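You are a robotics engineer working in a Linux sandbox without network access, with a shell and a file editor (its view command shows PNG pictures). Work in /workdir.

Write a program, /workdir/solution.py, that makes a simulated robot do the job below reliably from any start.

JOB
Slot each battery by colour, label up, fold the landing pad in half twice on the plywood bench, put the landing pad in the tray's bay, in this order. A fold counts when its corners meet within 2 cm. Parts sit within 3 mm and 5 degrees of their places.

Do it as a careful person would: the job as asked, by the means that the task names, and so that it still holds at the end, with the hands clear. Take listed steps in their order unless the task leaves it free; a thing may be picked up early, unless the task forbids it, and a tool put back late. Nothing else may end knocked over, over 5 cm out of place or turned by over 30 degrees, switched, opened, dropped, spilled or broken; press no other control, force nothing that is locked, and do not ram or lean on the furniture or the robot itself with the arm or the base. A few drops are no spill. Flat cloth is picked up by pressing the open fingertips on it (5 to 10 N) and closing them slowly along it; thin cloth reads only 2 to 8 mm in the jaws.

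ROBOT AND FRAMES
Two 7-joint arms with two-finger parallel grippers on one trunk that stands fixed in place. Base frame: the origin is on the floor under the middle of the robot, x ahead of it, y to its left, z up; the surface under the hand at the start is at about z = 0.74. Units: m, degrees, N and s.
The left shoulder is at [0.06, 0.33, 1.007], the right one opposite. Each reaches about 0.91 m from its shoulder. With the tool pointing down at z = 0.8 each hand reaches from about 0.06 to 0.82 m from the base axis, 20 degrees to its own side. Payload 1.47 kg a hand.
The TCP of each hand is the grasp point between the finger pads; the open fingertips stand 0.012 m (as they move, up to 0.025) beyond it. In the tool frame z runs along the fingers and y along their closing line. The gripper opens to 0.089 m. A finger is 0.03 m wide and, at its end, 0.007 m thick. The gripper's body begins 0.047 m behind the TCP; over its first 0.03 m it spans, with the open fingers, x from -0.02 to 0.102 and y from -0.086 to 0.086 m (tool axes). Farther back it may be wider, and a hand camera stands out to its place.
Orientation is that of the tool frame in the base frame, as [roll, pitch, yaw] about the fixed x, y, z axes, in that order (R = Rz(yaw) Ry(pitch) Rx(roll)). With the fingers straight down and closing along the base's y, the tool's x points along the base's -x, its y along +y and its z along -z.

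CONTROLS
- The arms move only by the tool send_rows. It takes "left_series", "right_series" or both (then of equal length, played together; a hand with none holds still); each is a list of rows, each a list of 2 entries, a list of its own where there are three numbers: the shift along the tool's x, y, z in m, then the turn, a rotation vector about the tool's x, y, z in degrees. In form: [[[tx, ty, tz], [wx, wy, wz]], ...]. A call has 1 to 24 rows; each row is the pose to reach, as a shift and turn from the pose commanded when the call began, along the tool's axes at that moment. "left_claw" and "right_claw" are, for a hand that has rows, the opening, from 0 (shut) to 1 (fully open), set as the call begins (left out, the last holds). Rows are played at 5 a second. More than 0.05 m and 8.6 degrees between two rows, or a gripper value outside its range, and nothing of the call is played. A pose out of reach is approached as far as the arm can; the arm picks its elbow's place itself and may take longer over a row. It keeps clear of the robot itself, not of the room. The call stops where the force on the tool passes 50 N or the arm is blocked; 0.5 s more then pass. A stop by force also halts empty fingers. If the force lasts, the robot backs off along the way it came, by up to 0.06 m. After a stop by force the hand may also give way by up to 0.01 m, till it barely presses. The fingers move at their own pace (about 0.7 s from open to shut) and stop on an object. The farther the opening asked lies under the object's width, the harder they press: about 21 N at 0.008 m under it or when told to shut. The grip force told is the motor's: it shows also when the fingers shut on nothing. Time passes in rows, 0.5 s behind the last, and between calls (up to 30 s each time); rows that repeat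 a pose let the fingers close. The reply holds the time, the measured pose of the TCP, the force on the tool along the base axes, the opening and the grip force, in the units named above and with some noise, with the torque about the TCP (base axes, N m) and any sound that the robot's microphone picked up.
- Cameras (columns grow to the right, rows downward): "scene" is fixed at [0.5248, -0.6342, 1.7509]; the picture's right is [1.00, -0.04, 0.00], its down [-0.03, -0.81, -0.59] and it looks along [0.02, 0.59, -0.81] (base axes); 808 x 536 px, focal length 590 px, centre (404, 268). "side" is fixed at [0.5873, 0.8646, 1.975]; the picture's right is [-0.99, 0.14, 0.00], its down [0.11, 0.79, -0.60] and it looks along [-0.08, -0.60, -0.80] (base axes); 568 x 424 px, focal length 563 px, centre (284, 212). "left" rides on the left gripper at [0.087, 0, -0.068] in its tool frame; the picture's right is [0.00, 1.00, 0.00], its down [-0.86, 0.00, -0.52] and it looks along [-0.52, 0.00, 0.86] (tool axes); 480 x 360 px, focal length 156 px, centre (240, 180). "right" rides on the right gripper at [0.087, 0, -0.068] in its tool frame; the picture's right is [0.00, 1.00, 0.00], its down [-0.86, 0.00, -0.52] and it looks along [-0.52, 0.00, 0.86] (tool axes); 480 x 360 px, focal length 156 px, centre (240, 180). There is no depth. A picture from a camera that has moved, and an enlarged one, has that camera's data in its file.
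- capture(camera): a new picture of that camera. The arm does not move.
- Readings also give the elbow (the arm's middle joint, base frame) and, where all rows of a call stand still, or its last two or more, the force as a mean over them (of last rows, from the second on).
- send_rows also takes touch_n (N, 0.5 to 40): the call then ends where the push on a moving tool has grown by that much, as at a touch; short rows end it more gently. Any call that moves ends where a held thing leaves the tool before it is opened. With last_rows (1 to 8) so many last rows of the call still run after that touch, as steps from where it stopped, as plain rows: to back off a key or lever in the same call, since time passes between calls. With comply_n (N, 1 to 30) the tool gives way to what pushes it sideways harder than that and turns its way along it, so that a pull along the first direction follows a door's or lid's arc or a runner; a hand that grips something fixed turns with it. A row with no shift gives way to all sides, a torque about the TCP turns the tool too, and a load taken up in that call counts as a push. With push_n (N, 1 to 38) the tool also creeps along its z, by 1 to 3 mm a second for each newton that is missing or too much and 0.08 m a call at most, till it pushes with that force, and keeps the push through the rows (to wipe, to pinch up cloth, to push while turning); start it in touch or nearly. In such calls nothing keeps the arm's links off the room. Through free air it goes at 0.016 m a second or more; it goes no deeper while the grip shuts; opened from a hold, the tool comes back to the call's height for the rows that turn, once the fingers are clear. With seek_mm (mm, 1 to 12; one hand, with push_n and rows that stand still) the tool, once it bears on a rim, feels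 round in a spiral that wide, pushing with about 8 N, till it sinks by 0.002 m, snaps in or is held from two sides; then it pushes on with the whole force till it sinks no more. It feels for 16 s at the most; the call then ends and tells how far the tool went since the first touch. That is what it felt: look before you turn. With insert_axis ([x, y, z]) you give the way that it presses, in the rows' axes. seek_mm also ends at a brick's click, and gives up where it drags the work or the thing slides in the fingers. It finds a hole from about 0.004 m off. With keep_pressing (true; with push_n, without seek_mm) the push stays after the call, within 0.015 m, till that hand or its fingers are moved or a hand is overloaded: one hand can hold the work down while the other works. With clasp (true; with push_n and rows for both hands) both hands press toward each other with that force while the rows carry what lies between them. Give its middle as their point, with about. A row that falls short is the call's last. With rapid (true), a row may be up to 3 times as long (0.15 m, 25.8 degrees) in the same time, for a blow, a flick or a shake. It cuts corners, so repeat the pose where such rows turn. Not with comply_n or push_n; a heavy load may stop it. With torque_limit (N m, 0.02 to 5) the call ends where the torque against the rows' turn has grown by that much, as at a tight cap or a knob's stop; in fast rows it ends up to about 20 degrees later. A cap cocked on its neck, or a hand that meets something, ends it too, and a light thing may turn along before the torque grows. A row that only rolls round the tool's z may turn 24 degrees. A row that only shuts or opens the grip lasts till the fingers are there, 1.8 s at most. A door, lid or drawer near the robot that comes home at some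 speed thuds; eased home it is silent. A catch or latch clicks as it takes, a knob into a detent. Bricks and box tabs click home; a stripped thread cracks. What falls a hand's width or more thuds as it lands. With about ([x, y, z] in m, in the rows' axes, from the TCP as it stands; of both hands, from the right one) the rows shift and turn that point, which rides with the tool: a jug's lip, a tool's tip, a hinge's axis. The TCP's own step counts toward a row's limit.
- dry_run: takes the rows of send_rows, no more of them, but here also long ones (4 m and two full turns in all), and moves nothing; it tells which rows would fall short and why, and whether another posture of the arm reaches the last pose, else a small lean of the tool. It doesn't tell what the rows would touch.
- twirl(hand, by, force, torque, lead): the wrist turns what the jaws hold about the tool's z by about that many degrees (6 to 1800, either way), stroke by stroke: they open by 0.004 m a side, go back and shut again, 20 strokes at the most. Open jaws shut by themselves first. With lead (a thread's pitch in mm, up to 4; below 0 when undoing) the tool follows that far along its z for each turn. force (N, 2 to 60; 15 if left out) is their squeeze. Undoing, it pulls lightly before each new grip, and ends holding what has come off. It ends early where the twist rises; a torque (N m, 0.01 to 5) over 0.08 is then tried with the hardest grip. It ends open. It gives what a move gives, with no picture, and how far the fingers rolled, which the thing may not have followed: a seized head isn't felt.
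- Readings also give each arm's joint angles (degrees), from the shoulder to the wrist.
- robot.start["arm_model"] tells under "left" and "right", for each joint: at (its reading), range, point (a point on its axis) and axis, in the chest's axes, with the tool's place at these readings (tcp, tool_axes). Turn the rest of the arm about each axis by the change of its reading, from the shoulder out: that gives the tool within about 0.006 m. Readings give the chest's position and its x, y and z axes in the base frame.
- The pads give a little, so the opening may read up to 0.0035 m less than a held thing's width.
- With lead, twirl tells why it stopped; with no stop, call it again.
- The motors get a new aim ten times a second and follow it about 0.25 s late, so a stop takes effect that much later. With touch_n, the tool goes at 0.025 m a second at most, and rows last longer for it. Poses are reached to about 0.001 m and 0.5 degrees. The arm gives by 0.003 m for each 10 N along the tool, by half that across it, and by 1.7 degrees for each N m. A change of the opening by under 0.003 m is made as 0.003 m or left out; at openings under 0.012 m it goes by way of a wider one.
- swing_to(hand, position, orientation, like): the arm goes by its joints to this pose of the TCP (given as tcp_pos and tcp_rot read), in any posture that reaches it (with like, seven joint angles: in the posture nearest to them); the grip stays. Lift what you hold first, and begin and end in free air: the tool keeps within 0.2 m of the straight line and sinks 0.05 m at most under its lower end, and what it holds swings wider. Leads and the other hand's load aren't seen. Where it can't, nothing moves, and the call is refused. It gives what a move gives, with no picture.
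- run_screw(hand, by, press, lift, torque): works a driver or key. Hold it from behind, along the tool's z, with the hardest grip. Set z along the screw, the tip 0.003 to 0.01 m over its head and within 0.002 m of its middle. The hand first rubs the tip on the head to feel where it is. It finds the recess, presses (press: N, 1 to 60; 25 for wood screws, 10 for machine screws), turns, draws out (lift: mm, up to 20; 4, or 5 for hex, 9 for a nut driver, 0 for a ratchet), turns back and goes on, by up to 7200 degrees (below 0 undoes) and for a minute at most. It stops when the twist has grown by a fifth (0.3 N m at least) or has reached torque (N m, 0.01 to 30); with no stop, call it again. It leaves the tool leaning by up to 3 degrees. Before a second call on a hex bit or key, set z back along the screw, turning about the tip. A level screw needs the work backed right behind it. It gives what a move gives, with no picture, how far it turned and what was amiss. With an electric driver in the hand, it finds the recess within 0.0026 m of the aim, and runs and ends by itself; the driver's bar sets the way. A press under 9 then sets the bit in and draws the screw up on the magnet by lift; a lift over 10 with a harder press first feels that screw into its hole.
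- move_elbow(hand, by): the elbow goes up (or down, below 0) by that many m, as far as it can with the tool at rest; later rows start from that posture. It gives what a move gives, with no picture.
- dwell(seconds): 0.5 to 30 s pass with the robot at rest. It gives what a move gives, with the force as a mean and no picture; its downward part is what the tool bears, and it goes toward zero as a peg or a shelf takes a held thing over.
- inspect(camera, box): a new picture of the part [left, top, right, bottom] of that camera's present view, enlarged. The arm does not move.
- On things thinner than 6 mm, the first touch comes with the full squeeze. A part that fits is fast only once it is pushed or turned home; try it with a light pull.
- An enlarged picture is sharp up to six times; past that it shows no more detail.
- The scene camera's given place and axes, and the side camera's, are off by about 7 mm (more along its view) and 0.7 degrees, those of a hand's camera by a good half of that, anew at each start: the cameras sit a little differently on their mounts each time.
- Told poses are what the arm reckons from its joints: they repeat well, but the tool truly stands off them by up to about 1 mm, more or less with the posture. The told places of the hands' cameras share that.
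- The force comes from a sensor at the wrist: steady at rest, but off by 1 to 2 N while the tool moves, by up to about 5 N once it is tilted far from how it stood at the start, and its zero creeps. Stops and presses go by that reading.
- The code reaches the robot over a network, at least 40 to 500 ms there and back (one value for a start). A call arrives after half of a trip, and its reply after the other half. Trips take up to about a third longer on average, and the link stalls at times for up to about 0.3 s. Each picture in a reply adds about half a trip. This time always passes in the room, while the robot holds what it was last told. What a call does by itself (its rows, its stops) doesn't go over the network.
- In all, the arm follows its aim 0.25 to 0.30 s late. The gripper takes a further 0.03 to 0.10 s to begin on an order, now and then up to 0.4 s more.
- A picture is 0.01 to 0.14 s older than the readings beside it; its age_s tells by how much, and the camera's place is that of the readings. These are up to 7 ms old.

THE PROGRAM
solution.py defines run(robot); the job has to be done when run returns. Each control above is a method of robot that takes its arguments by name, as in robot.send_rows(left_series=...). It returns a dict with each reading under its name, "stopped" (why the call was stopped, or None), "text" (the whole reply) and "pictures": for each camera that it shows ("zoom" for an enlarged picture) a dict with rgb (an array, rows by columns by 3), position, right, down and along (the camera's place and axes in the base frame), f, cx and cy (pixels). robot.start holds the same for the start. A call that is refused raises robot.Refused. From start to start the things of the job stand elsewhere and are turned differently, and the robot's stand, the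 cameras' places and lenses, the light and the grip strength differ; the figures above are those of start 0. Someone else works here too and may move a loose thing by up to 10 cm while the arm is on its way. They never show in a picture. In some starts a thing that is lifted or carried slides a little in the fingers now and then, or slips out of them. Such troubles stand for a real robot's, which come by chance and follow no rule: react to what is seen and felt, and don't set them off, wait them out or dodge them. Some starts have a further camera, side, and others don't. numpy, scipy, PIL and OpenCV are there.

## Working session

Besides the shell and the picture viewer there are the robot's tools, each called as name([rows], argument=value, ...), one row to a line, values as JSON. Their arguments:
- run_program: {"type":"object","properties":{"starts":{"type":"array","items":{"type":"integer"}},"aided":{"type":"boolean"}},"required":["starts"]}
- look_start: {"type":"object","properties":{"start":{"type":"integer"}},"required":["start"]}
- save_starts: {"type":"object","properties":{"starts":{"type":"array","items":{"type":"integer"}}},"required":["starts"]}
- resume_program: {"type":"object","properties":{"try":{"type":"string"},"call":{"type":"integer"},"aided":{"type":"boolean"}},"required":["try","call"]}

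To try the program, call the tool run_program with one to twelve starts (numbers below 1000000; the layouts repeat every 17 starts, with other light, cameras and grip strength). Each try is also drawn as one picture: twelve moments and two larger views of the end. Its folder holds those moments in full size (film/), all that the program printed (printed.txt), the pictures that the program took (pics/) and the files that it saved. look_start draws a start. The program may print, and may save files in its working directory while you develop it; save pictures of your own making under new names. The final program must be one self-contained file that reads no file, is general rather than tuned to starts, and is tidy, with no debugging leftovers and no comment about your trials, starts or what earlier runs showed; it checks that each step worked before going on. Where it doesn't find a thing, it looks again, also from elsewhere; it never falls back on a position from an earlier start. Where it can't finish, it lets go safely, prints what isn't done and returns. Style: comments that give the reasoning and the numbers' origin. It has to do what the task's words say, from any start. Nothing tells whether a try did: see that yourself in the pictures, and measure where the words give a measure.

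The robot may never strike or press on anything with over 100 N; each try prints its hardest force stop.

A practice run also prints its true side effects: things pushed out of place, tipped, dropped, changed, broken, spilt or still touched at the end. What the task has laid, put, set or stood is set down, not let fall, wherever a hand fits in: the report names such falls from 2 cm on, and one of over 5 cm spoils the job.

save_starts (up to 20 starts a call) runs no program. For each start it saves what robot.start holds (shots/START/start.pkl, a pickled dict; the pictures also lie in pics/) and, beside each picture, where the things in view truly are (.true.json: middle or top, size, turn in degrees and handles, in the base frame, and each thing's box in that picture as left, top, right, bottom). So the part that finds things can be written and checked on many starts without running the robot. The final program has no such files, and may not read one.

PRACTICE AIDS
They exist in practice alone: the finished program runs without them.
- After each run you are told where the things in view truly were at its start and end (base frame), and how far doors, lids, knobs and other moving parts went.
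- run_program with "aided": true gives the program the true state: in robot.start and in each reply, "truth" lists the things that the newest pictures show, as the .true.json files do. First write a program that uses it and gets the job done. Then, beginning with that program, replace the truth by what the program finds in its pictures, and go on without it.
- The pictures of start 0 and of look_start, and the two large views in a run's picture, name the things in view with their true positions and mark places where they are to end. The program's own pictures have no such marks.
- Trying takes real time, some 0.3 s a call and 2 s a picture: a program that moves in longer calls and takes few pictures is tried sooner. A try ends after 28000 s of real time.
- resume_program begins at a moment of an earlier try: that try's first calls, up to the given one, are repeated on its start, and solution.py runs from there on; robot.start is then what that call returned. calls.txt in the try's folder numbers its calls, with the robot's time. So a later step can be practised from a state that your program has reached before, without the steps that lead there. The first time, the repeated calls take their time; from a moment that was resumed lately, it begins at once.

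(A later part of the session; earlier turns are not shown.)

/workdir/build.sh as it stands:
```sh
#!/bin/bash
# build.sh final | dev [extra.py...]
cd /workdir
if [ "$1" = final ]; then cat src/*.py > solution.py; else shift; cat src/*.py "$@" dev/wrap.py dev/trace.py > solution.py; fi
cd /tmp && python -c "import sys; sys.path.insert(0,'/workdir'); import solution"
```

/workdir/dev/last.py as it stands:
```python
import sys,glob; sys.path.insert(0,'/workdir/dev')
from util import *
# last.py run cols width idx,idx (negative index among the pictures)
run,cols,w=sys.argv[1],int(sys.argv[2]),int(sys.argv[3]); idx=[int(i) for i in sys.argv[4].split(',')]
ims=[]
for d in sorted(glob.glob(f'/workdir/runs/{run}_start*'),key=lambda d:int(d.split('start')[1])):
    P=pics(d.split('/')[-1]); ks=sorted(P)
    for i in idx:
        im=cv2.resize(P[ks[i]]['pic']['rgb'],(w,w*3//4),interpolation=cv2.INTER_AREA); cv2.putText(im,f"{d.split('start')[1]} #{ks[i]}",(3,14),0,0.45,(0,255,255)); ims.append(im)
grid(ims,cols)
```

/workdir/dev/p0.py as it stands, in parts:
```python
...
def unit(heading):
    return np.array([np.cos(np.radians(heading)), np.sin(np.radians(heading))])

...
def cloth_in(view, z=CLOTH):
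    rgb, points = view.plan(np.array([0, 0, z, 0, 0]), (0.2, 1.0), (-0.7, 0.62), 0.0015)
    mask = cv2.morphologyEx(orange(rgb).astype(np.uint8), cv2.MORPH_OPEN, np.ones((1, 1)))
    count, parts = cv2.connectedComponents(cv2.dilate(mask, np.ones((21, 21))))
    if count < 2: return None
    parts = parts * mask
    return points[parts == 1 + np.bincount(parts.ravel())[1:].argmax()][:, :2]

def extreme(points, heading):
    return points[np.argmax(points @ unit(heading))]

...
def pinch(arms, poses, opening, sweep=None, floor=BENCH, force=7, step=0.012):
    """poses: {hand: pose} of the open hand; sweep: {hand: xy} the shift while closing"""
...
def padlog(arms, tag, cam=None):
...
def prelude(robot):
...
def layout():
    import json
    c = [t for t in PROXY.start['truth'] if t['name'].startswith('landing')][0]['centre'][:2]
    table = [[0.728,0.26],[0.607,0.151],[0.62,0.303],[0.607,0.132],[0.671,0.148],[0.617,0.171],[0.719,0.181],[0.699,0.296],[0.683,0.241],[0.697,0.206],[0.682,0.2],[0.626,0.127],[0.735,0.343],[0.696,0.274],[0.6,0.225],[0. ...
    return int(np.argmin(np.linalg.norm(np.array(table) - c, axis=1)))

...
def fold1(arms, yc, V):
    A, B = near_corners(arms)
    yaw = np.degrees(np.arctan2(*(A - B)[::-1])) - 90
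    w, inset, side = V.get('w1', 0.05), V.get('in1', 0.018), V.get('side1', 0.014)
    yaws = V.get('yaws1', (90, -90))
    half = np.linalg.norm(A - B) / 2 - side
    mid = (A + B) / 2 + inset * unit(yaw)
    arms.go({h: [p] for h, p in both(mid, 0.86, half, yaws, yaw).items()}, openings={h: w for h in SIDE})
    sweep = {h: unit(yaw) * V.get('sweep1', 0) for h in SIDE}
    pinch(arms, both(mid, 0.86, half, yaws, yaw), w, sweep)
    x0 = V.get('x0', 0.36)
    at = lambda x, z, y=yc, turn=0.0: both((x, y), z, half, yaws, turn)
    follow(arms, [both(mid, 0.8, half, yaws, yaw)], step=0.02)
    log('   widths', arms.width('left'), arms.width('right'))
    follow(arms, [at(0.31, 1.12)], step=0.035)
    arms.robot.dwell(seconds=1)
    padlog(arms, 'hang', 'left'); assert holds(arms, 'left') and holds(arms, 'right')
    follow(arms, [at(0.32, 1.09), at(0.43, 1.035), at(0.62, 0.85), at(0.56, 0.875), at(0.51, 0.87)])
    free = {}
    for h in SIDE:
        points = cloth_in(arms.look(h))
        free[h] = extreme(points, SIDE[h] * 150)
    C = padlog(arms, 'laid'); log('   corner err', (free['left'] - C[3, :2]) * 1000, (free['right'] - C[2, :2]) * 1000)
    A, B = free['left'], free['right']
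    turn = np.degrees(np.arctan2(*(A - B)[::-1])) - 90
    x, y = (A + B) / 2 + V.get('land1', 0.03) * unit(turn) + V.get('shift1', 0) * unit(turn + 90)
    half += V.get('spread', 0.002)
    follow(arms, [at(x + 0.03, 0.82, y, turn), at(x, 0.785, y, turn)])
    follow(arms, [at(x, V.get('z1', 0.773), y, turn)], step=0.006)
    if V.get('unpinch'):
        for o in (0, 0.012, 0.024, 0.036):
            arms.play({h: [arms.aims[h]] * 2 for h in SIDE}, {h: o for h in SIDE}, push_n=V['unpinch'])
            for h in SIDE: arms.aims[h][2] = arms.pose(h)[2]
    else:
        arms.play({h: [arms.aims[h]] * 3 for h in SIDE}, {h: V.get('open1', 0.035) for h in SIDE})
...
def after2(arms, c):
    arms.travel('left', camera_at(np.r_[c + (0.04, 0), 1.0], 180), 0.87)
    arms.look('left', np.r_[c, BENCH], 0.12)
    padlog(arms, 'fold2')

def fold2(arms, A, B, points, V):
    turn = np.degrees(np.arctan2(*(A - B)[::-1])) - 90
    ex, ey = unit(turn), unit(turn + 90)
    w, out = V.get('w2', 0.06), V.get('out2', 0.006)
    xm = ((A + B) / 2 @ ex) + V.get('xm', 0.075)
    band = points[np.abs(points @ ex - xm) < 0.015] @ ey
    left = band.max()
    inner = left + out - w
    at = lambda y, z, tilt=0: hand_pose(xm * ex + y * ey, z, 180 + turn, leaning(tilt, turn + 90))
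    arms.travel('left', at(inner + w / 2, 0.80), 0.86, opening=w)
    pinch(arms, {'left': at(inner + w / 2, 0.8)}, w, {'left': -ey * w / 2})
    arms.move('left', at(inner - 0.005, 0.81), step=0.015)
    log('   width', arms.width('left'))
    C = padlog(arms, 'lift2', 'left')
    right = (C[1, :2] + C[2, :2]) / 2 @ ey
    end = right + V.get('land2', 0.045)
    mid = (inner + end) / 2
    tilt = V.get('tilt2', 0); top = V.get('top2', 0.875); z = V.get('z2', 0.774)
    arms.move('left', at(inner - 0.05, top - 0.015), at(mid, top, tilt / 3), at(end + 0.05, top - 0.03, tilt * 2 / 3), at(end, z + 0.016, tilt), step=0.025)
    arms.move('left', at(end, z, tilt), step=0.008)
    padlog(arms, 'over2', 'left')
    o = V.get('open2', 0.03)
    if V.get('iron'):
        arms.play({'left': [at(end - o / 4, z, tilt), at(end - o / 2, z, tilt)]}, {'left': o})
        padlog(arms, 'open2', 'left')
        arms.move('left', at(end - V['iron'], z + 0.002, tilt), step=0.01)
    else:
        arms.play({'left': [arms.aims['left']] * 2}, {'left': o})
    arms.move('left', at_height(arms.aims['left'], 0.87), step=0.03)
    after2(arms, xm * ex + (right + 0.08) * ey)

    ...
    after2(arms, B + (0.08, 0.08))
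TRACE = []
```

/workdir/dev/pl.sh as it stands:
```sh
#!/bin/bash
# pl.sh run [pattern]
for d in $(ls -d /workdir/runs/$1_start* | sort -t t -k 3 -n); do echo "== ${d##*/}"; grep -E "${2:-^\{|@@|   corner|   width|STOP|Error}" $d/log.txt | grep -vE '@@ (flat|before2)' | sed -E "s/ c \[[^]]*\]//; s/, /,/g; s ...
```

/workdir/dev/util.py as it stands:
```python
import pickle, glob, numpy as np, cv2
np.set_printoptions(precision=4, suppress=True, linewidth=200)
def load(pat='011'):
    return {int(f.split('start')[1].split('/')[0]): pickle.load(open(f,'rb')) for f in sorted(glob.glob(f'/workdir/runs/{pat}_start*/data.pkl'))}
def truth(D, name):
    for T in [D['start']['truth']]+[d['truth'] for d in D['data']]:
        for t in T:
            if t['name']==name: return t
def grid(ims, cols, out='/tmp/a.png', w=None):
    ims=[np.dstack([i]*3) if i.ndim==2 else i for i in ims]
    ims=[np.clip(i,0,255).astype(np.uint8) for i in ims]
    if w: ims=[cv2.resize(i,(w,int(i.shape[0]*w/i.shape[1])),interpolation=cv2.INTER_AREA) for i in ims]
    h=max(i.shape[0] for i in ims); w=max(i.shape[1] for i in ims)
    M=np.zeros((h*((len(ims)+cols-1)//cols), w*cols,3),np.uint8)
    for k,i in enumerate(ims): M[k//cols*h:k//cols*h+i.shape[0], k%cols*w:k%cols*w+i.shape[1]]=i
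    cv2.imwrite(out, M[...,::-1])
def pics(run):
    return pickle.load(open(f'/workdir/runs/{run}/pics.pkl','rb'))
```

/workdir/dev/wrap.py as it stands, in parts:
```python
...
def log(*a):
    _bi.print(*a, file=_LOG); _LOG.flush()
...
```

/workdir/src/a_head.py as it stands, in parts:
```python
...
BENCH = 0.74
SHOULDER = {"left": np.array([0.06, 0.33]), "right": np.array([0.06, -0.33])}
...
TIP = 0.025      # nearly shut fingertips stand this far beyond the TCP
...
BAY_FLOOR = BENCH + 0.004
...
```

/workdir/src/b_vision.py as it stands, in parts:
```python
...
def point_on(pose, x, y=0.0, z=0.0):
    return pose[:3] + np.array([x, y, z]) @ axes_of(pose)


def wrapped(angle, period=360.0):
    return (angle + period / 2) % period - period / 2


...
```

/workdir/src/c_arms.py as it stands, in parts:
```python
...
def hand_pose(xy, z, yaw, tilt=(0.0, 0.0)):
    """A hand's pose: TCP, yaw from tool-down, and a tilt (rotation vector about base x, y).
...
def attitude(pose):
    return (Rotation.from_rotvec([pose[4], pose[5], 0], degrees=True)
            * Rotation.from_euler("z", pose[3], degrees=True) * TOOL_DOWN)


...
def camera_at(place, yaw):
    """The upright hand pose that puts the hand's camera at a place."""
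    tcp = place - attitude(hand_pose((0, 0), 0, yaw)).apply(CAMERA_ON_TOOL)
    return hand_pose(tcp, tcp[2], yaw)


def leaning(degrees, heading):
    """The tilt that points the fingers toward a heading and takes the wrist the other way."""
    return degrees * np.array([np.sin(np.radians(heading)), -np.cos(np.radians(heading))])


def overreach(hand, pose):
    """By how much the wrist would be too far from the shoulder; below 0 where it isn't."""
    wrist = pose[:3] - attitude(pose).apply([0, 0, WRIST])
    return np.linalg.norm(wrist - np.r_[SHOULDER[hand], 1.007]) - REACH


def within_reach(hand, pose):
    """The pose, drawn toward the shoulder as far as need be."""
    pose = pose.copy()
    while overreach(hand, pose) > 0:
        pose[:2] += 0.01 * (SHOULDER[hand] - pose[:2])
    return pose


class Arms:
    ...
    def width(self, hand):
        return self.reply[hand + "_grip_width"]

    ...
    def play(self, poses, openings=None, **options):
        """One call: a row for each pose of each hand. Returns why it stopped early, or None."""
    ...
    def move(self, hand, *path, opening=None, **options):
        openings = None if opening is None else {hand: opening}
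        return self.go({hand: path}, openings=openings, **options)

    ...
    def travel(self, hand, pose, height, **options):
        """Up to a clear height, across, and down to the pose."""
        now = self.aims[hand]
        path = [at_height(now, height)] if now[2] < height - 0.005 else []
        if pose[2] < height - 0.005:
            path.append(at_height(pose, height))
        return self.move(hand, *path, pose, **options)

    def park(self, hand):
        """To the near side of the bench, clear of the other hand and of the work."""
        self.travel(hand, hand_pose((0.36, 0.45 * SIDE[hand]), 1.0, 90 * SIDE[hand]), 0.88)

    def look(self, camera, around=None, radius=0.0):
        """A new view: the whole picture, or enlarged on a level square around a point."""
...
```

run_program(starts=[1,4,5,6,9,10,14,16], aided=true)

```text
start 1: the program ran to its end; ended at 118 s after 83 calls; force stops 0; side effects: none; picture: runs/018_start1/film.png
truly, at the start (base frame, m): green flight pack middle [0.621, -0.187, 0.756], turned -103.0 degrees; pink flight pack middle [0.532, -0.118, 0.756], turned -58.0 degrees; white flight pack middle [0.527, -0.215, 0.756], turned -88.0 degrees; blue flight pack middle [0.633, -0.063, 0.756], turned -109.0 degrees; landing pad middle [0.607, 0.151, 0.741], its own corners [[0.469, 0.334, 0.741], [0.428, 0.01, 0.741], [0.757, -0.026, 0.741], [0.668, 0.167, 0.741]], 88% lying open; plywood bench top [0.625, -0.325, 0.74], turned -90.0 degrees; tray's bay top [0.714, -0.45, 0.744], turned -90.0 degrees; grey field tray middle [0.67, -0.45, 0.758], turned -90.0 degrees
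truly, at the end (base frame, m): green flight pack middle [0.621, -0.187, 0.756], turned -103.0 degrees; pink flight pack middle [0.532, -0.118, 0.756], turned -58.0 degrees; white flight pack middle [0.527, -0.215, 0.756], turned -88.0 degrees; blue flight pack middle [0.633, -0.063, 0.756], turned -109.0 degrees; landing pad middle [0.431, 0.059, 0.744], its own corners [[0.355, -0.03, 0.742], [0.353, -0.018, 0.742], [0.35, -0.019, 0.741], [0.369, -0.028, 0.743]], 26% lying open; plywood bench top [0.625, -0.325, 0.74], turned -90.0 degrees; tray's bay top [0.714, -0.45, 0.744], turned -90.0 degrees; grey field tray middle [0.67, -0.45, 0.758], turned -90.0 degrees

start 4: the program ran to its end; ended at 136 s after 82 calls; force stops 0; side effects: none; picture: runs/018_start4/film.png
truly, at the start (base frame, m): green flight pack middle [0.646, -0.225, 0.756], turned -112.0 degrees; pink flight pack middle [0.568, -0.121, 0.756], turned -112.0 degrees; white flight pack middle [0.572, -0.218, 0.756], turned -120.0 degrees; blue flight pack middle [0.651, -0.054, 0.756], turned -75.0 degrees; landing pad middle [0.671, 0.148, 0.741], its own corners [[0.517, 0.318, 0.741], [0.507, -0.009, 0.741], [0.837, -0.014, 0.741], [0.73, 0.169, 0.741]], 88% lying open; plywood bench top [0.625, -0.325, 0.74], turned -90.0 degrees; tray's bay top [0.714, -0.45, 0.744], turned -90.0 degrees; grey field tray middle [0.67, -0.45, 0.758], turned -90.0 degrees
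truly, at the end (base frame, m): green flight pack middle [0.646, -0.225, 0.756], turned -112.0 degrees; pink flight pack middle [0.568, -0.121, 0.756], turned -112.0 degrees; white flight pack middle [0.572, -0.218, 0.756], turned -120.0 degrees; blue flight pack middle [0.651, -0.054, 0.756], turned -75.0 degrees; landing pad middle [0.43, 0.089, 0.744], its own corners [[0.364, -0.022, 0.741], [0.362, -0.015, 0.741], [0.358, -0.011, 0.741], [0.312, 0.153, 0.741]], 33% lying open; plywood bench top [0.625, -0.325, 0.74], turned -90.0 degrees; tray's bay top [0.714, -0.45, 0.744], turned -90.0 degrees; grey field tray middle [0.67, -0.45, 0.758], turned -90.0 degrees

start 5: the program ran to its end; ended at 116 s after 82 calls; force stops 0; side effects: none; picture: runs/018_start5/film.png
truly, at the start (base frame, m): green flight pack middle [0.632, -0.166, 0.756], turned -82.0 degrees; pink flight pack middle [0.542, -0.04, 0.756], turned -106.0 degrees; white flight pack middle [0.557, -0.144, 0.756], turned -87.0 degrees; blue flight pack middle [0.64, -0.029, 0.756], turned -72.0 degrees; landing pad middle [0.617, 0.171, 0.741], its own corners [[0.452, 0.332, 0.741], [0.462, 0.005, 0.741], [0.792, 0.02, 0.741], [0.674, 0.196, 0.741]], 89% lying open; plywood bench top [0.625, -0.275, 0.74], turned -90.0 degrees; tray's bay top [0.714, -0.4, 0.744], turned -90.0 degrees; grey field tray middle [0.67, -0.4, 0.758], turned -90.0 degrees
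truly, at the end (base frame, m): green flight pack middle [0.632, -0.166, 0.756], turned -82.0 degrees; pink flight pack middle [0.542, -0.04, 0.756], turned -106.0 degrees; white flight pack middle [0.557, -0.144, 0.756], turned -87.0 degrees; blue flight pack middle [0.64, -0.029, 0.756], turned -72.0 degrees; landing pad middle [0.408, 0.128, 0.746], its own corners [[0.352, 0.006, 0.749], [0.336, 0.023, 0.742], [0.333, 0.02, 0.741], [0.308, 0.262, 0.741]], 34% lying open; plywood bench top [0.625, -0.275, 0.74], turned -90.0 degrees; tray's bay top [0.714, -0.4, 0.744], turned -90.0 degrees; grey field tray middle [0.67, -0.4, 0.758], turned -90.0 degrees

start 6: the program ran to its end; ended at 130 s after 89 calls; force stops 0; side effects: none; picture: runs/018_start6/film.png
truly, at the start (base frame, m): green flight pack middle [0.635, -0.203, 0.756], turned -100.0 degrees; pink flight pack middle [0.571, -0.061, 0.756], turned -113.0 degrees; white flight pack middle [0.563, -0.204, 0.756], turned -72.0 degrees; blue flight pack middle [0.666, -0.069, 0.756], turned -88.0 degrees; landing pad middle [0.719, 0.181, 0.741], its own corners [[0.604, 0.38, 0.741], [0.525, 0.063, 0.741], [0.847, -0.012, 0.741], [0.782, 0.19, 0.741]], 89% lying open; plywood bench top [0.625, -0.325, 0.74], turned -90.0 degrees; tray's bay top [0.714, -0.45, 0.744], turned -90.0 degrees; grey field tray middle [0.67, -0.45, 0.758], turned -90.0 degrees
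truly, at the end (base frame, m): green flight pack middle [0.635, -0.203, 0.756], turned -100.0 degrees; pink flight pack middle [0.571, -0.061, 0.756], turned -113.0 degrees; white flight pack middle [0.563, -0.204, 0.756], turned -72.0 degrees; blue flight pack middle [0.666, -0.069, 0.756], turned -88.0 degrees; landing pad middle [0.439, 0.059, 0.745], its own corners [[0.361, -0.036, 0.741], [0.357, -0.011, 0.742], [0.358, -0.013, 0.741], [0.372, -0.017, 0.746]], 26% lying open; plywood bench top [0.625, -0.325, 0.74], turned -90.0 degrees; tray's bay top [0.714, -0.45, 0.744], turned -90.0 degrees; grey field tray middle [0.67, -0.45, 0.758], turned -90.0 degrees

start 9: the program ran to its end; ended at 125 s after 82 calls; force stops 0; side effects: none; picture: runs/018_start9/film.png
truly, at the start (base frame, m): green flight pack middle [0.628, -0.166, 0.756], turned -98.0 degrees; pink flight pack middle [0.574, -0.06, 0.756], turned -69.0 degrees; white flight pack middle [0.532, -0.152, 0.756], turned -82.0 degrees; blue flight pack middle [0.639, -0.023, 0.756], turned -81.0 degrees; landing pad middle [0.697, 0.206, 0.741], its own corners [[0.58, 0.404, 0.741], [0.503, 0.086, 0.741], [0.825, 0.014, 0.741], [0.759, 0.215, 0.741]], 88% lying open; plywood bench top [0.625, -0.275, 0.74], turned -90.0 degrees; tray's bay top [0.714, -0.4, 0.744], turned -90.0 degrees; grey field tray middle [0.67, -0.4, 0.758], turned -90.0 degrees
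truly, at the end (base frame, m): green flight pack middle [0.628, -0.166, 0.756], turned -98.0 degrees; pink flight pack middle [0.574, -0.06, 0.756], turned -69.0 degrees; white flight pack middle [0.532, -0.152, 0.756], turned -82.0 degrees; blue flight pack middle [0.639, -0.023, 0.756], turned -81.0 degrees; landing pad middle [0.417, 0.095, 0.744], its own corners [[0.335, 0.008, 0.749], [0.339, 0.019, 0.741], [0.336, 0.02, 0.741], [0.337, 0.013, 0.748]], 26% lying open; plywood bench top [0.625, -0.275, 0.74], turned -90.0 degrees; tray's bay top [0.714, -0.4, 0.744], turned -90.0 degrees; grey field tray middle [0.67, -0.4, 0.758], turned -90.0 degrees

start 10: the program ran to its end; ended at 170 s after 89 calls; force stops 0; side effects: none; picture: runs/018_start10/film.png
truly, at the start (base frame, m): green flight pack middle [0.656, -0.137, 0.756], turned -112.0 degrees; pink flight pack middle [0.53, -0.078, 0.756], turned -102.0 degrees; white flight pack middle [0.553, -0.178, 0.756], turned -111.0 degrees; blue flight pack middle [0.66, -0.048, 0.756], turned -76.0 degrees; landing pad middle [0.682, 0.2, 0.741], its own corners [[0.487, 0.322, 0.741], [0.566, 0.004, 0.741], [0.885, 0.089, 0.741], [0.733, 0.237, 0.741]], 89% lying open; plywood bench top [0.625, -0.275, 0.74], turned -90.0 degrees; tray's bay top [0.714, -0.4, 0.744], turned -90.0 degrees; grey field tray middle [0.67, -0.4, 0.758], turned -90.0 degrees
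truly, at the end (base frame, m): green flight pack middle [0.656, -0.137, 0.756], turned -112.0 degrees; pink flight pack middle [0.53, -0.078, 0.756], turned -102.0 degrees; white flight pack middle [0.553, -0.178, 0.756], turned -111.0 degrees; blue flight pack middle [0.66, -0.048, 0.756], turned -76.0 degrees; landing pad middle [0.438, 0.059, 0.744], its own corners [[0.356, -0.039, 0.746], [0.363, -0.007, 0.742], [0.357, -0.005, 0.741], [0.418, 0.024, 0.744]], 28% lying open; plywood bench top [0.625, -0.275, 0.74], turned -90.0 degrees; tray's bay top [0.714, -0.4, 0.744], turned -90.0 degrees; grey field tray middle [0.67, -0.4, 0.758], turned -90.0 degrees

start 14: the program ran to its end; ended at 130 s after 85 calls; force stops 0; side effects: none; picture: runs/018_start14/film.png
truly, at the start (base frame, m): green flight pack middle [0.667, -0.139, 0.756], turned -65.0 degrees; pink flight pack middle [0.577, -0.002, 0.756], turned -84.0 degrees; white flight pack middle [0.567, -0.124, 0.756], turned -118.0 degrees; blue flight pack middle [0.652, -0.018, 0.756], turned -95.0 degrees; landing pad middle [0.6, 0.225, 0.741], its own corners [[0.468, 0.414, 0.741], [0.416, 0.091, 0.741], [0.743, 0.043, 0.741], [0.661, 0.239, 0.741]], 88% lying open; plywood bench top [0.625, -0.275, 0.74], turned -90.0 degrees; tray's bay top [0.714, -0.4, 0.744], turned -90.0 degrees; grey field tray middle [0.67, -0.4, 0.758], turned -90.0 degrees
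truly, at the end (base frame, m): green flight pack middle [0.667, -0.139, 0.756], turned -65.0 degrees; pink flight pack middle [0.577, -0.002, 0.756], turned -84.0 degrees; white flight pack middle [0.567, -0.124, 0.756], turned -118.0 degrees; blue flight pack middle [0.652, -0.018, 0.756], turned -95.0 degrees; landing pad middle [0.432, 0.114, 0.746], its own corners [[0.345, 0.073, 0.767], [0.359, 0.053, 0.742], [0.348, 0.041, 0.741], [0.36, 0.124, 0.75]], 25% lying open; plywood bench top [0.625, -0.275, 0.74], turned -90.0 degrees; tray's bay top [0.714, -0.4, 0.744], turned -90.0 degrees; grey field tray middle [0.67, -0.4, 0.758], turned -90.0 degrees

start 16: the program ran to its end; ended at 136 s after 76 calls; force stops 0; side effects: none; picture: runs/018_start16/film.png
truly, at the start (base frame, m): green flight pack middle [0.624, -0.235, 0.756], turned -59.0 degrees; pink flight pack middle [0.532, -0.066, 0.756], turned -104.0 degrees; white flight pack middle [0.52, -0.178, 0.756], turned -109.0 degrees; blue flight pack middle [0.669, -0.097, 0.756], turned -101.0 degrees; landing pad middle [0.601, 0.171, 0.741], its own corners [[0.435, 0.331, 0.741], [0.447, 0.003, 0.741], [0.777, 0.021, 0.741], [0.658, 0.197, 0.741]], 88% lying open; plywood bench top [0.625, -0.325, 0.74], turned -90.0 degrees; tray's bay top [0.714, -0.45, 0.744], turned -90.0 degrees; grey field tray middle [0.67, -0.45, 0.758], turned -90.0 degrees
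truly, at the end (base frame, m): green flight pack middle [0.624, -0.235, 0.756], turned -59.0 degrees; pink flight pack middle [0.612, -0.071, 0.756], turned -103.0 degrees; white flight pack middle [0.52, -0.178, 0.756], turned -109.0 degrees; blue flight pack middle [0.669, -0.097, 0.756], turned -101.0 degrees; landing pad middle [0.444, 0.053, 0.745], its own corners [[0.38, 0.05, 0.745], [0.37, -0.027, 0.742], [0.363, -0.028, 0.741], [0.4, 0.061, 0.745]], 24% lying open; plywood bench top [0.625, -0.325, 0.74], turned -90.0 degrees; tray's bay top [0.714, -0.45, 0.744], turned -90.0 degrees; grey field tray middle [0.67, -0.45, 0.758], turned -90.0 degrees
```

```bash
cd /workdir; dev/pl.sh 018 '^\{|@@ (laid|fold|lift)|   width|STOP|Error'; python dev/last.py 018 4 380 -1
```

```text
== 018_start1
{z2: 0.778,land2: 0.05,iron: 0.08}
   widths 0.0064 0.0024
@@ laid [[511,312,848],[502,-10,828],[356,-25,741],[350,311,741]] open 0.61 top 0.861 d03,d12 193 171 max 386
@@ fold1 [[357,308,747],[360,-22,742],[350,-25,741],[350,311,741]] open 0.5 top 0.758 d03,d12 10 10 max 336
   width 0.0032
@@ lift2 [[374,289,784],[359,-14,742],[351,-17,741],[387,289,766]] open 0.43 top 0.807 d03,d12 22 9 max 310
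@@ fold2 [[355,-30,742],[353,-18,742],[350,-19,741],[369,-28,743]] open 0.26 top 0.772 d03,d12 14 3 max 21
== 018_start4
{w2: 0.05,z2: 0.778,land2: 0.04,iron: 0.07,shift1: -0.004}
   widths 0.0019 0.0019
@@ laid [[500,325,831],[503,0,832],[364,-15,741],[356,319,741]] open 0.59 top 0.858 d03,d12 170 167 max 377
@@ fold1 [[357,314,742],[368,-17,741],[358,-16,741],[356,319,741]] open 0.49 top 0.756 d03,d12 5 10 max 336
   width 0.0077
@@ lift2 [[395,308,770],[368,-11,742],[358,-10,741],[365,324,741]] open 0.48 top 0.802 d03,d12 45 10 max 335
@@ fold2 [[364,-22,741],[362,-15,741],[358,-11,741],[312,153,741]] open 0.33 top 0.77 d03,d12 183 6 max 183
== 018_start5
{xm: 0.06,w2: 0.05,z2: 0.778,land2: 0.04,iron: 0.07,w1: 0.04,in1: 0.015,land1: 0.024}
   widths 0.002 0.0024
@@ laid [[508,349,842],[509,22,842],[335,15,741],[337,348,741]] open 0.64 top 0.854 d03,d12 199 201 max 389
@@ fold1 [[348,350,743],[345,18,742],[334,15,741],[337,348,741]] open 0.5 top 0.755 d03,d12 11 11 max 335
   width 0.0084
@@ lift2 [[352,332,792],[345,23,742],[333,20,741],[349,324,792]] open 0.45 top 0.802 d03,d12 9 12 max 317
@@ fold2 [[352,6,749],[336,23,742],[333,20,741],[308,262,741]] open 0.34 top 0.775 d03,d12 260 4 max 260
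== 018_start6
{z2: 0.775,land2: 0.05,iron: 0.08,top2: 0.85,sweep1: 0.025,in1: 0.02}
   widths 0.0084 0.002
@@ laid [[507,316,843],[500,-9,836],[366,-28,741],[354,308,741]] open 0.59 top 0.859 d03,d12 184 165 max 386
@@ fold1 [[357,306,744],[372,-25,742],[362,-28,741],[354,308,741]] open 0.5 top 0.757 d03,d12 5 10 max 336
   width 0.0045
@@ lift2 [[373,283,787],[370,-19,742],[362,-21,741],[382,290,787]] open 0.44 top 0.804 d03,d12 11 8 max 315
@@ fold2 [[361,-36,741],[357,-11,742],[358,-13,741],[372,-17,746]] open 0.26 top 0.775 d03,d12 23 2 max 25
== 018_start9
{w2: 0.04,z2: 0.778,land2: 0.032,iron: 0.06,w1: 0.04,in1: 0.015,land1: 0.024,spread: 0.004}
   widths 0.0024 0.0024
@@ laid [[509,352,843],[509,25,844],[337,17,741],[337,351,741]] open 0.64 top 0.856 d03,d12 200 201 max 390
@@ fold1 [[343,351,742],[350,16,743],[335,16,741],[336,351,741]] open 0.5 top 0.756 d03,d12 7 15 max 335
   width 0.0052
@@ lift2 [[342,334,793],[350,20,743],[336,20,741],[344,335,791]] open 0.46 top 0.798 d03,d12 3 14 max 319
@@ fold2 [[335,8,749],[339,19,741],[336,20,741],[337,13,748]] open 0.26 top 0.769 d03,d12 5 3 max 14
== 018_start10
{z2: 0.778,land2: 0.05,iron: 0.08,tilt2: -30,sweep1: 0.025,in1: 0.02}
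   widths 0.0088 0.002
@@ laid [[511,331,849],[498,10,837],[361,-10,741],[353,324,741]] open 0.59 top 0.863 d03,d12 192 168 max 388
@@ fold1 [[365,323,746],[374,-9,742],[357,-10,741],[353,324,741]] open 0.5 top 0.758 d03,d12 13 17 max 334
   width 0.0035
@@ lift2 [[384,314,780],[372,-4,742],[357,-4,741],[392,311,780]] open 0.44 top 0.807 d03,d12 9 15 max 322
@@ fold2 [[356,-39,746],[363,-7,742],[357,-5,741],[418,24,744]] open 0.28 top 0.773 d03,d12 88 6 max 88
== 018_start14
{w2: 0.075,z2: 0.778,land2: 0.063,iron: 0.1,shift1: -0.004}
   widths 0.0092 0.0021
@@ laid [[505,374,844],[503,50,826],[360,36,741],[374,370,741]] open 0.57 top 0.857 d03,d12 167 167 max 382
@@ fold1 [[381,367,745],[373,36,742],[346,32,741],[370,367,741]] open 0.5 top 0.765 d03,d12 12 27 max 337
   width 0.0027
@@ lift2 [[392,336,784],[376,46,742],[348,41,741],[373,324,778]] open 0.42 top 0.816 d03,d12 23 28 max 301
@@ fold2 [[345,73,767],[359,53,742],[348,41,741],[360,124,750]] open 0.25 top 0.781 d03,d12 56 16 max 84
== 018_start16
{z2: 0.778,land2: 0.04,iron: 0.08,tilt2: 40}
   widths 0.0092 0.0024
@@ laid [[512,312,848],[506,-14,832],[369,-37,741],[354,299,741]] open 0.59 top 0.86 d03,d12 191 166 max 392
@@ fold1 [[365,298,746],[390,-34,742],[362,-37,741],[355,299,741]] open 0.51 top 0.763 d03,d12 11 28 max 336
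   width 0.0075
@@ lift2 [[399,282,768],[375,-26,742],[363,-28,741],[411,267,760]] open 0.43 top 0.811 d03,d12 21 12 max 313
@@ fold2 [[380,50,745],[370,-27,742],[363,-28,741],[400,61,745]] open 0.24 top 0.775 d03,d12 23 7 max 96
```

View /tmp/a.png

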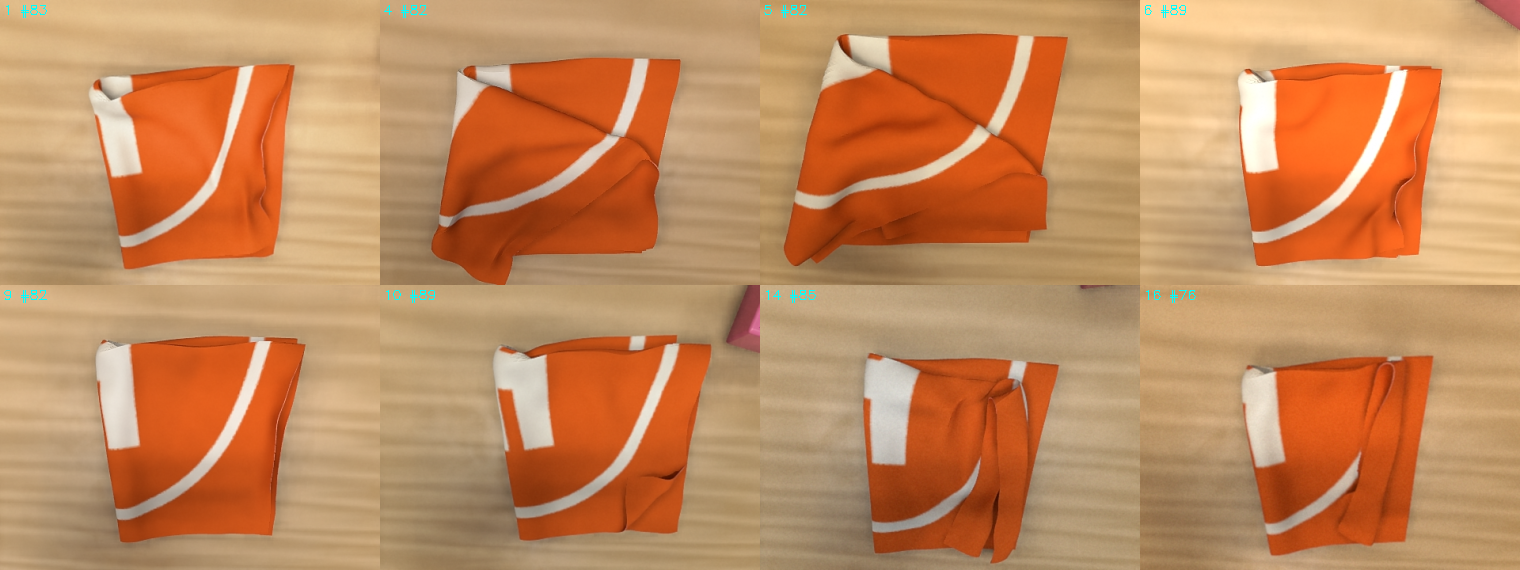

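```bash
cd /workdir && for s in 4 5 9; do echo == $s; grep -E 'fold2<|@@ o' runs/018_start$s/log.txt | grep -vE 'capture|inspect|after2' | sed -E "s/\[(pinch|fold2)[^]]*\]//; s/'(left|right)_claw': //g; s/, /,/g; s/ c \[[^]]*\]//" | cut -c1-150; done; python - <<'E'
import sys; sys.path.insert(0,'dev')
from util import *
ims=[]
for r in ('018_start4','018_start5','018_start9'):
    P=pics(r); ks=[k for k in sorted(P) if 'padlog<fold2' in P[k]['where']]
    for k in ks[:3]:
        im=cv2.resize(P[k]['pic']['rgb'],(400,300),interpolation=cv2.INTER_AREA); cv2.putText(im,f'{r} #{k}',(3,14),0,0.45,(0,255,255)); ims.append(im)
grid(ims,3)
E
```

```text
== 4
#64 112.0   {0.56} l: [0.4333,0.2971,0.7992] [179.9,0.0,1.2] F[0.1,0.1,0.1] w0.0499/0.2  
#65 113.3   {0.56} l: [0.4335,0.2964,0.7666] [179.9,0.0,1.2] F[0.0,0.0,0.0] w0.0499/0.1  
#66 114.7   {'push_n': 7,0.56} l: [0.4346,0.2949,0.7633] [179.5,-0.2,1.0] F[-1.7,-1.3,8.5] w0.0509/1.7  
#67 116.3   {'push_n': 7,0.43} l: [0.436,0.2909,0.7642] [-179.8,-0.2,1.7] F[0.2,1.6,7.9] w0.0392/1.9  
#68 117.9   {'push_n': 7,0.29} l: [0.4362,0.2852,0.7653] [-179.8,-0.1,1.4] F[0.1,3.2,9.6] w0.0253/1.6  
#69 119.5   {'push_n': 7,0.16} l: [0.4361,0.2785,0.7663] [179.9,-0.3,1.5] F[-0.3,2.8,9.8] w0.0141/3.0  
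#70 120.9   {'push_n': 7,0.0} l: [0.4354,0.2715,0.7668] [-179.7,-0.2,1.2] F[0.5,1.4,5.6] w0.008/25.1  
#71 122.3   {} l: [0.4332,0.2651,0.8066] [-179.7,0.2,1.2] F[0.1,0.1,-0.1] w0.0077/24.0  
#73 126.2   {} l: [0.4397,0.031,0.791] [180.0,0.3,1.2] F[0.1,0.2,-0.2] w0.0072/22.8  
#74 127.4   {} l: [0.4387,0.0307,0.7752] [179.9,0.3,1.2] F[0.0,0.2,-0.1] w0.0072/22.9  
@@ over2 [[399,84,749],[366,-12,742],[358,-10,741],[312,156,741]] open 0.33 top 0.772 d03,d12 113 8 max 176
#76 129.0   {0.34} l: [0.4397,0.0162,0.7757] [179.9,0.3,1.2] F[0.0,0.2,-0.3] w0.0304/0.0  
@@ open2 [[392,82,746],[366,-12,741],[358,-10,741],[312,156,741]] open 0.33 top 0.771 d03,d12 109 8 max 176
#78 131.4   {} l: [0.4408,-0.0386,0.7785] [179.9,0.3,1.2] F[0.1,0.3,-0.1] w0.0304/0.0  
#79 133.0   {} l: [0.441,-0.0387,0.8686] [-179.9,-0.2,1.3] F[-0.1,0.2,-0.1] w0.0304/0.2  
== 5
#64 96.9   {0.56} l: [0.3993,0.3264,0.7985] [179.9,0.1,-0.5] F[-0.3,-0.3,-0.2] w0.05/0.0  
#65 98.0   {0.56} l: [0.3998,0.3257,0.7665] [179.9,0.1,-0.5] F[0.1,-0.2,-0.4] w0.05/0.1  
#66 99.2   {'push_n': 7,0.56} l: [0.401,0.3249,0.7634] [179.5,-0.1,-0.6] F[-2.0,-1.5,8.0] w0.0508/1.6  
#67 100.0   {'push_n': 7,0.43} l: [0.4016,0.3201,0.7647] [179.8,-0.1,-0.6] F[-0.4,0.3,7.4] w0.0388/1.5  
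#68 101.4   {'push_n': 7,0.29} l: [0.4017,0.313,0.7654] [-179.9,-0.2,-0.6] F[0.3,-1.7,7.8] w0.0248/0.6  
#69 102.2   {'push_n': 7,0.16} l: [0.402,0.3088,0.7664] [-179.8,-0.1,-0.4] F[-0.3,2.1,8.4] w0.014/2.1  
#70 103.5   {'push_n': 7,0.0} l: [0.4007,0.3008,0.7667] [180.0,-0.4,-0.4] F[0.6,0.8,5.2] w0.0088/27.7  
#71 104.7   {} l: [0.3982,0.295,0.8069] [-179.7,0.3,-0.4] F[0.0,-0.4,-0.3] w0.0084/25.8  
#73 108.2   {} l: [0.3964,0.0601,0.7908] [180.0,0.1,-0.3] F[-0.1,-0.4,-0.4] w0.008/26.0  
#74 109.2   {} l: [0.3973,0.061,0.7755] [180.0,0.1,-0.3] F[-0.2,-0.5,0.1] w0.008/26.4  
@@ over2 [[335,71,756],[338,23,742],[333,20,741],[311,275,741]] open 0.34 top 0.775 d03,d12 206 6 max 256
#76 110.4   {0.34} l: [0.3969,0.046,0.7751] [-179.9,0.1,-0.4] F[-0.1,-0.3,-0.2] w0.03/0.1  
@@ open2 [[346,15,756],[336,23,742],[333,20,741],[309,274,741]] open 0.35 top 0.774 d03,d12 262 4 max 262
#78 112.4   {} l: [0.3963,-0.0092,0.7781] [180.0,0.1,-0.3] F[0.1,-0.3,-0.3] w0.03/0.0  
#79 113.8   {} l: [0.3963,-0.0088,0.8685] [180.0,0.0,-0.4] F[-0.5,-0.4,0.0] w0.03/0.1  
== 9
#64 104.8   {0.45} l: [0.4137,0.3327,0.7991] [-179.9,0.0,0.1] F[0.2,0.2,0.1] w0.0405/0.0  
#65 105.9   {0.45} l: [0.414,0.332,0.7683] [-179.9,0.0,0.1] F[0.6,0.1,0.5] w0.0405/0.1  
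#66 107.1   {'push_n': 7,0.45} l: [0.4147,0.331,0.765] [179.8,-0.2,0.0] F[-1.1,-0.9,8.2] w0.0412/1.6  
#67 108.0   {'push_n': 7,0.35} l: [0.4156,0.3282,0.7655] [179.8,-0.1,0.5] F[0.3,0.1,7.7] w0.0321/0.6  
#68 109.4   {'push_n': 7,0.25} l: [0.4157,0.323,0.7653] [179.8,-0.2,0.2] F[0.8,0.6,7.4] w0.0224/0.6  
#69 110.3   {'push_n': 7,0.16} l: [0.4153,0.3204,0.7659] [-179.9,-0.1,0.3] F[0.3,2.4,8.4] w0.0136/1.6  
#70 112.1   {'push_n': 7,0.0} l: [0.4148,0.3133,0.7663] [-179.7,0.0,0.5] F[-0.1,2.2,7.8] w0.0056/4.8  
#71 113.3   {} l: [0.4126,0.3065,0.8068] [179.9,0.2,0.4] F[0.4,0.9,-0.1] w0.0052/4.7  
#73 117.0   {} l: [0.4141,0.0522,0.7911] [179.9,0.3,0.4] F[0.0,0.5,0.1] w0.0052/4.7  
#74 118.1   {} l: [0.4144,0.0516,0.7767] [179.8,0.2,0.3] F[0.0,-0.3,2.9] w0.0052/4.7  
@@ over2 [[335,62,758],[341,19,741],[336,20,741],[339,69,754]] open 0.26 top 0.769 d03,d12 9 5 max 52
#76 119.4   {0.34} l: [0.4144,0.0366,0.7753] [-179.7,0.0,0.3] F[0.5,0.3,0.4] w0.0304/0.1  
@@ open2 [[337,10,754],[339,19,741],[336,20,741],[339,15,752]] open 0.26 top 0.769 d03,d12 6 3 max 16
#78 121.3   {} l: [0.4147,-0.0076,0.7777] [-179.7,0.0,0.3] F[0.3,0.4,0.2] w0.0304/0.0  
#79 122.8   {} l: [0.4146,-0.0077,0.8683] [-179.8,0.0,0.3] F[0.0,0.7,-0.4] w0.0304/0.0  
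```

View /tmp/a.png

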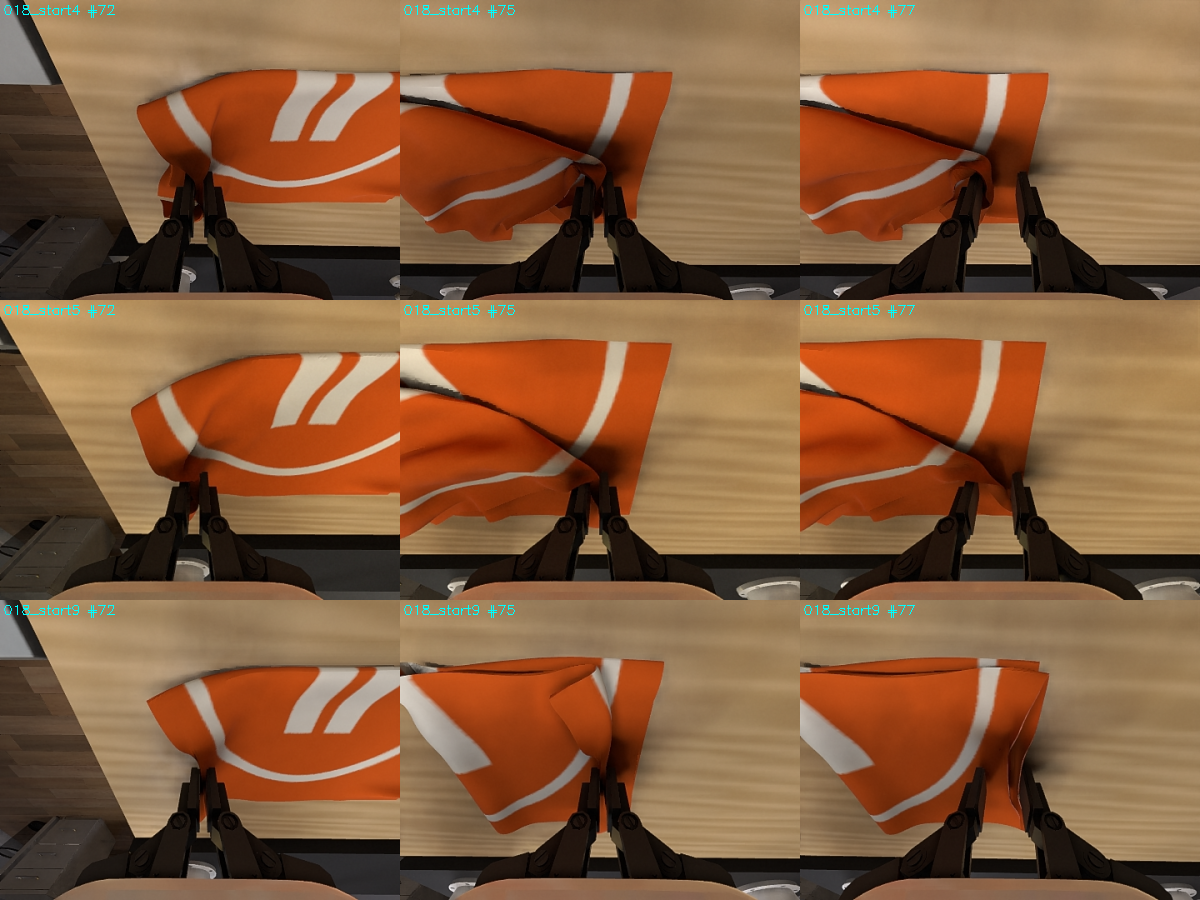

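```bash
cd /workdir && python - <<'E'
s=open('dev/p0.py').read()
s=s.replace("V.get('w1', 0.05), V.get('in1', 0.018), V.get('side1', 0.014)","V.get('w1', 0.04), V.get('in1', 0.015), V.get('side1', 0.014)")
s=s.replace("V.get('land1', 0.03)","V.get('land1', 0.017)").replace("V.get('spread', 0.002)","V.get('spread', 0.003)")
s=s.replace("[at(0.32, 1.09), at(0.43, 1.035), at(0.62, 0.85), at(0.56, 0.875), at(0.51, 0.87)]","[at(0.33, 1.09), at(0.45, 1.035), at(0.63, 0.855), at(0.57, 0.875), at(0.52, 0.87)]")
s=s.replace("V.get('w2', 0.06)","V.get('w2', 0.04)").replace("V.get('land2', 0.045)","V.get('land2', 0.038)").replace("V.get('z2', 0.774)","V.get('z2', 0.778)").replace("if V.get('iron'):","if V.get('iron', 0.06):").replace("V['iron']","V.get('iron', 0.06)")
s=s.replace("""    arms.look('left', np.r_[c, BENCH], 0.12)
    padlog(arms, 'fold2')""","""    view = arms.look('left', np.r_[c, BENCH], 0.12)
    padlog(arms, 'fold2'); arms.points = cloth_in(view, BENCH + 0.006)""")
s=s.replace("TRACE = []","""
def leaned(hand, pose):
    heading = np.degrees(np.arctan2(*(pose[:2] - SHOULDER[hand])[::-1]))
    for lean in range(0, 40, 2):
        p = np.r_[pose[:4], leaning(lean, heading)]
        p[:3] += (0, 0, -TIP) - attitude(p).apply([0, 0, TIP])
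        if overreach(hand, p) < 0: break
    return p

def stow(arms, tray, V):
    points = arms.points
    arms.park('left')
    (cx, cy), _, a = cv2.minAreaRect(points.astype(np.float32)); turn = wrapped(a, 90)
    ex, ey = unit(turn), unit(turn + 90)
    bay = point_on(tray.pose, 0.208)[:2]
    w = V.get('w3', 0.055); kind = V.get('stow', 'spine')
    if kind == 'spine':
        xm = np.array([cx, cy]) @ ex + V.get('xm3', 0)
        left = (points[np.abs(points @ ex - xm) < 0.015] @ ey).max()
        g = xm * ex + (left + 0.006 - w / 2) * ey
        pose = hand_pose(g, 0.81, -180 + turn); sweep = {'right': -ey * w / 2}
        d = unit(90); length = 0.165 - (w - 0.006); back = 0.0825 - 0.03; yaw = -180
    else:
        corner = extreme(points, turn - 135); w = V.get('w3', 0.075)
        g = corner + V.get('in3', 0.025) * unit(turn + 45)
        pose = hand_pose(g, 0.81, -135 + turn); sweep = None
        d = unit(225); length = 0.233 - 0.025; back = 0.117 - 0.025; yaw = -135
    arms.travel('right', pose, 0.86, opening=w)
    pinch(arms, {'right': pose}, w, sweep)
    p = arms.aims['right']
    high = 0.79 + TIP + length + 0.035
    up = np.r_[p[:2] - d * length * 0.6, high, yaw, 0, 0]
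    arms.move('right', np.r_[p[:2] - d * 0.005, 0.8, p[3:]], up, step=0.02)
    log('   width', arms.width('right'))
    padlog(arms, 'hang3', 'right'); arms.robot.capture(camera='scene')
    end = bay + back * d
    touch = BAY_FLOOR + TIP + length
    at = lambda s, z: leaned('right', hand_pose(end - s * d, z, yaw))
    s0 = V.get('s0', 0.17) if kind == 'spine' else 0.2
    arms.move('right', at(s0, high), step=0.03)
    arms.move('right', at(s0, touch + 0.025), at(s0 - 0.07, touch - 0.015), at(0.02, 0.80), at(0, 0.782), step=0.02)
    padlog(arms, 'laid3', 'right')
    arms.play({'right': [arms.aims['right']] * 2}, {'right': V.get('open3', 0.04)})
    arms.move('right', at(0, 0.87), step=0.02)
    arms.move('right', within_reach('right', camera_at(np.r_[bay + (0.04, 0), 1.0], -180)))
    arms.look('right', np.r_[bay, BENCH], 0.15)
    log('   bay', bay)
    padlog(arms, 'stowed')
TRACE = []""")
open('dev/p0.py','w').write(s)
E
cat > dev/x2.py <<'E'
VARIANTS = {
 1: dict(),
 4: dict(out2=0.009, land2=0.035, stow='corner'),
 5: dict(w3=0.045),
 6: dict(w2=0.035, out2=0.005, land2=0.034, w3=0.07),
 9: dict(stow='corner', w3=0.06, in3=0.018),
 10: dict(out2=0.004, xm3=-0.02),
 14: dict(w2=0.03, out2=0.005, land2=0.03, xm3=0.02),
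 16: dict(stow='corner', w3=0.089, in3=0.03),
}
def DEV(robot):
    V = VARIANTS[layout()]; log(V)
    arms, tray, labels = prelude(robot)
    yc = max(0.1, max(l[1] for l in labels.values()) + 0.22)
    A, B, points = fold1(arms, yc, V)
    fold2(arms, A, B, points, V)
    stow(arms, tray, V)
E
./build.sh dev dev/p0.py dev/x2.py
```

```text
(no output)
```

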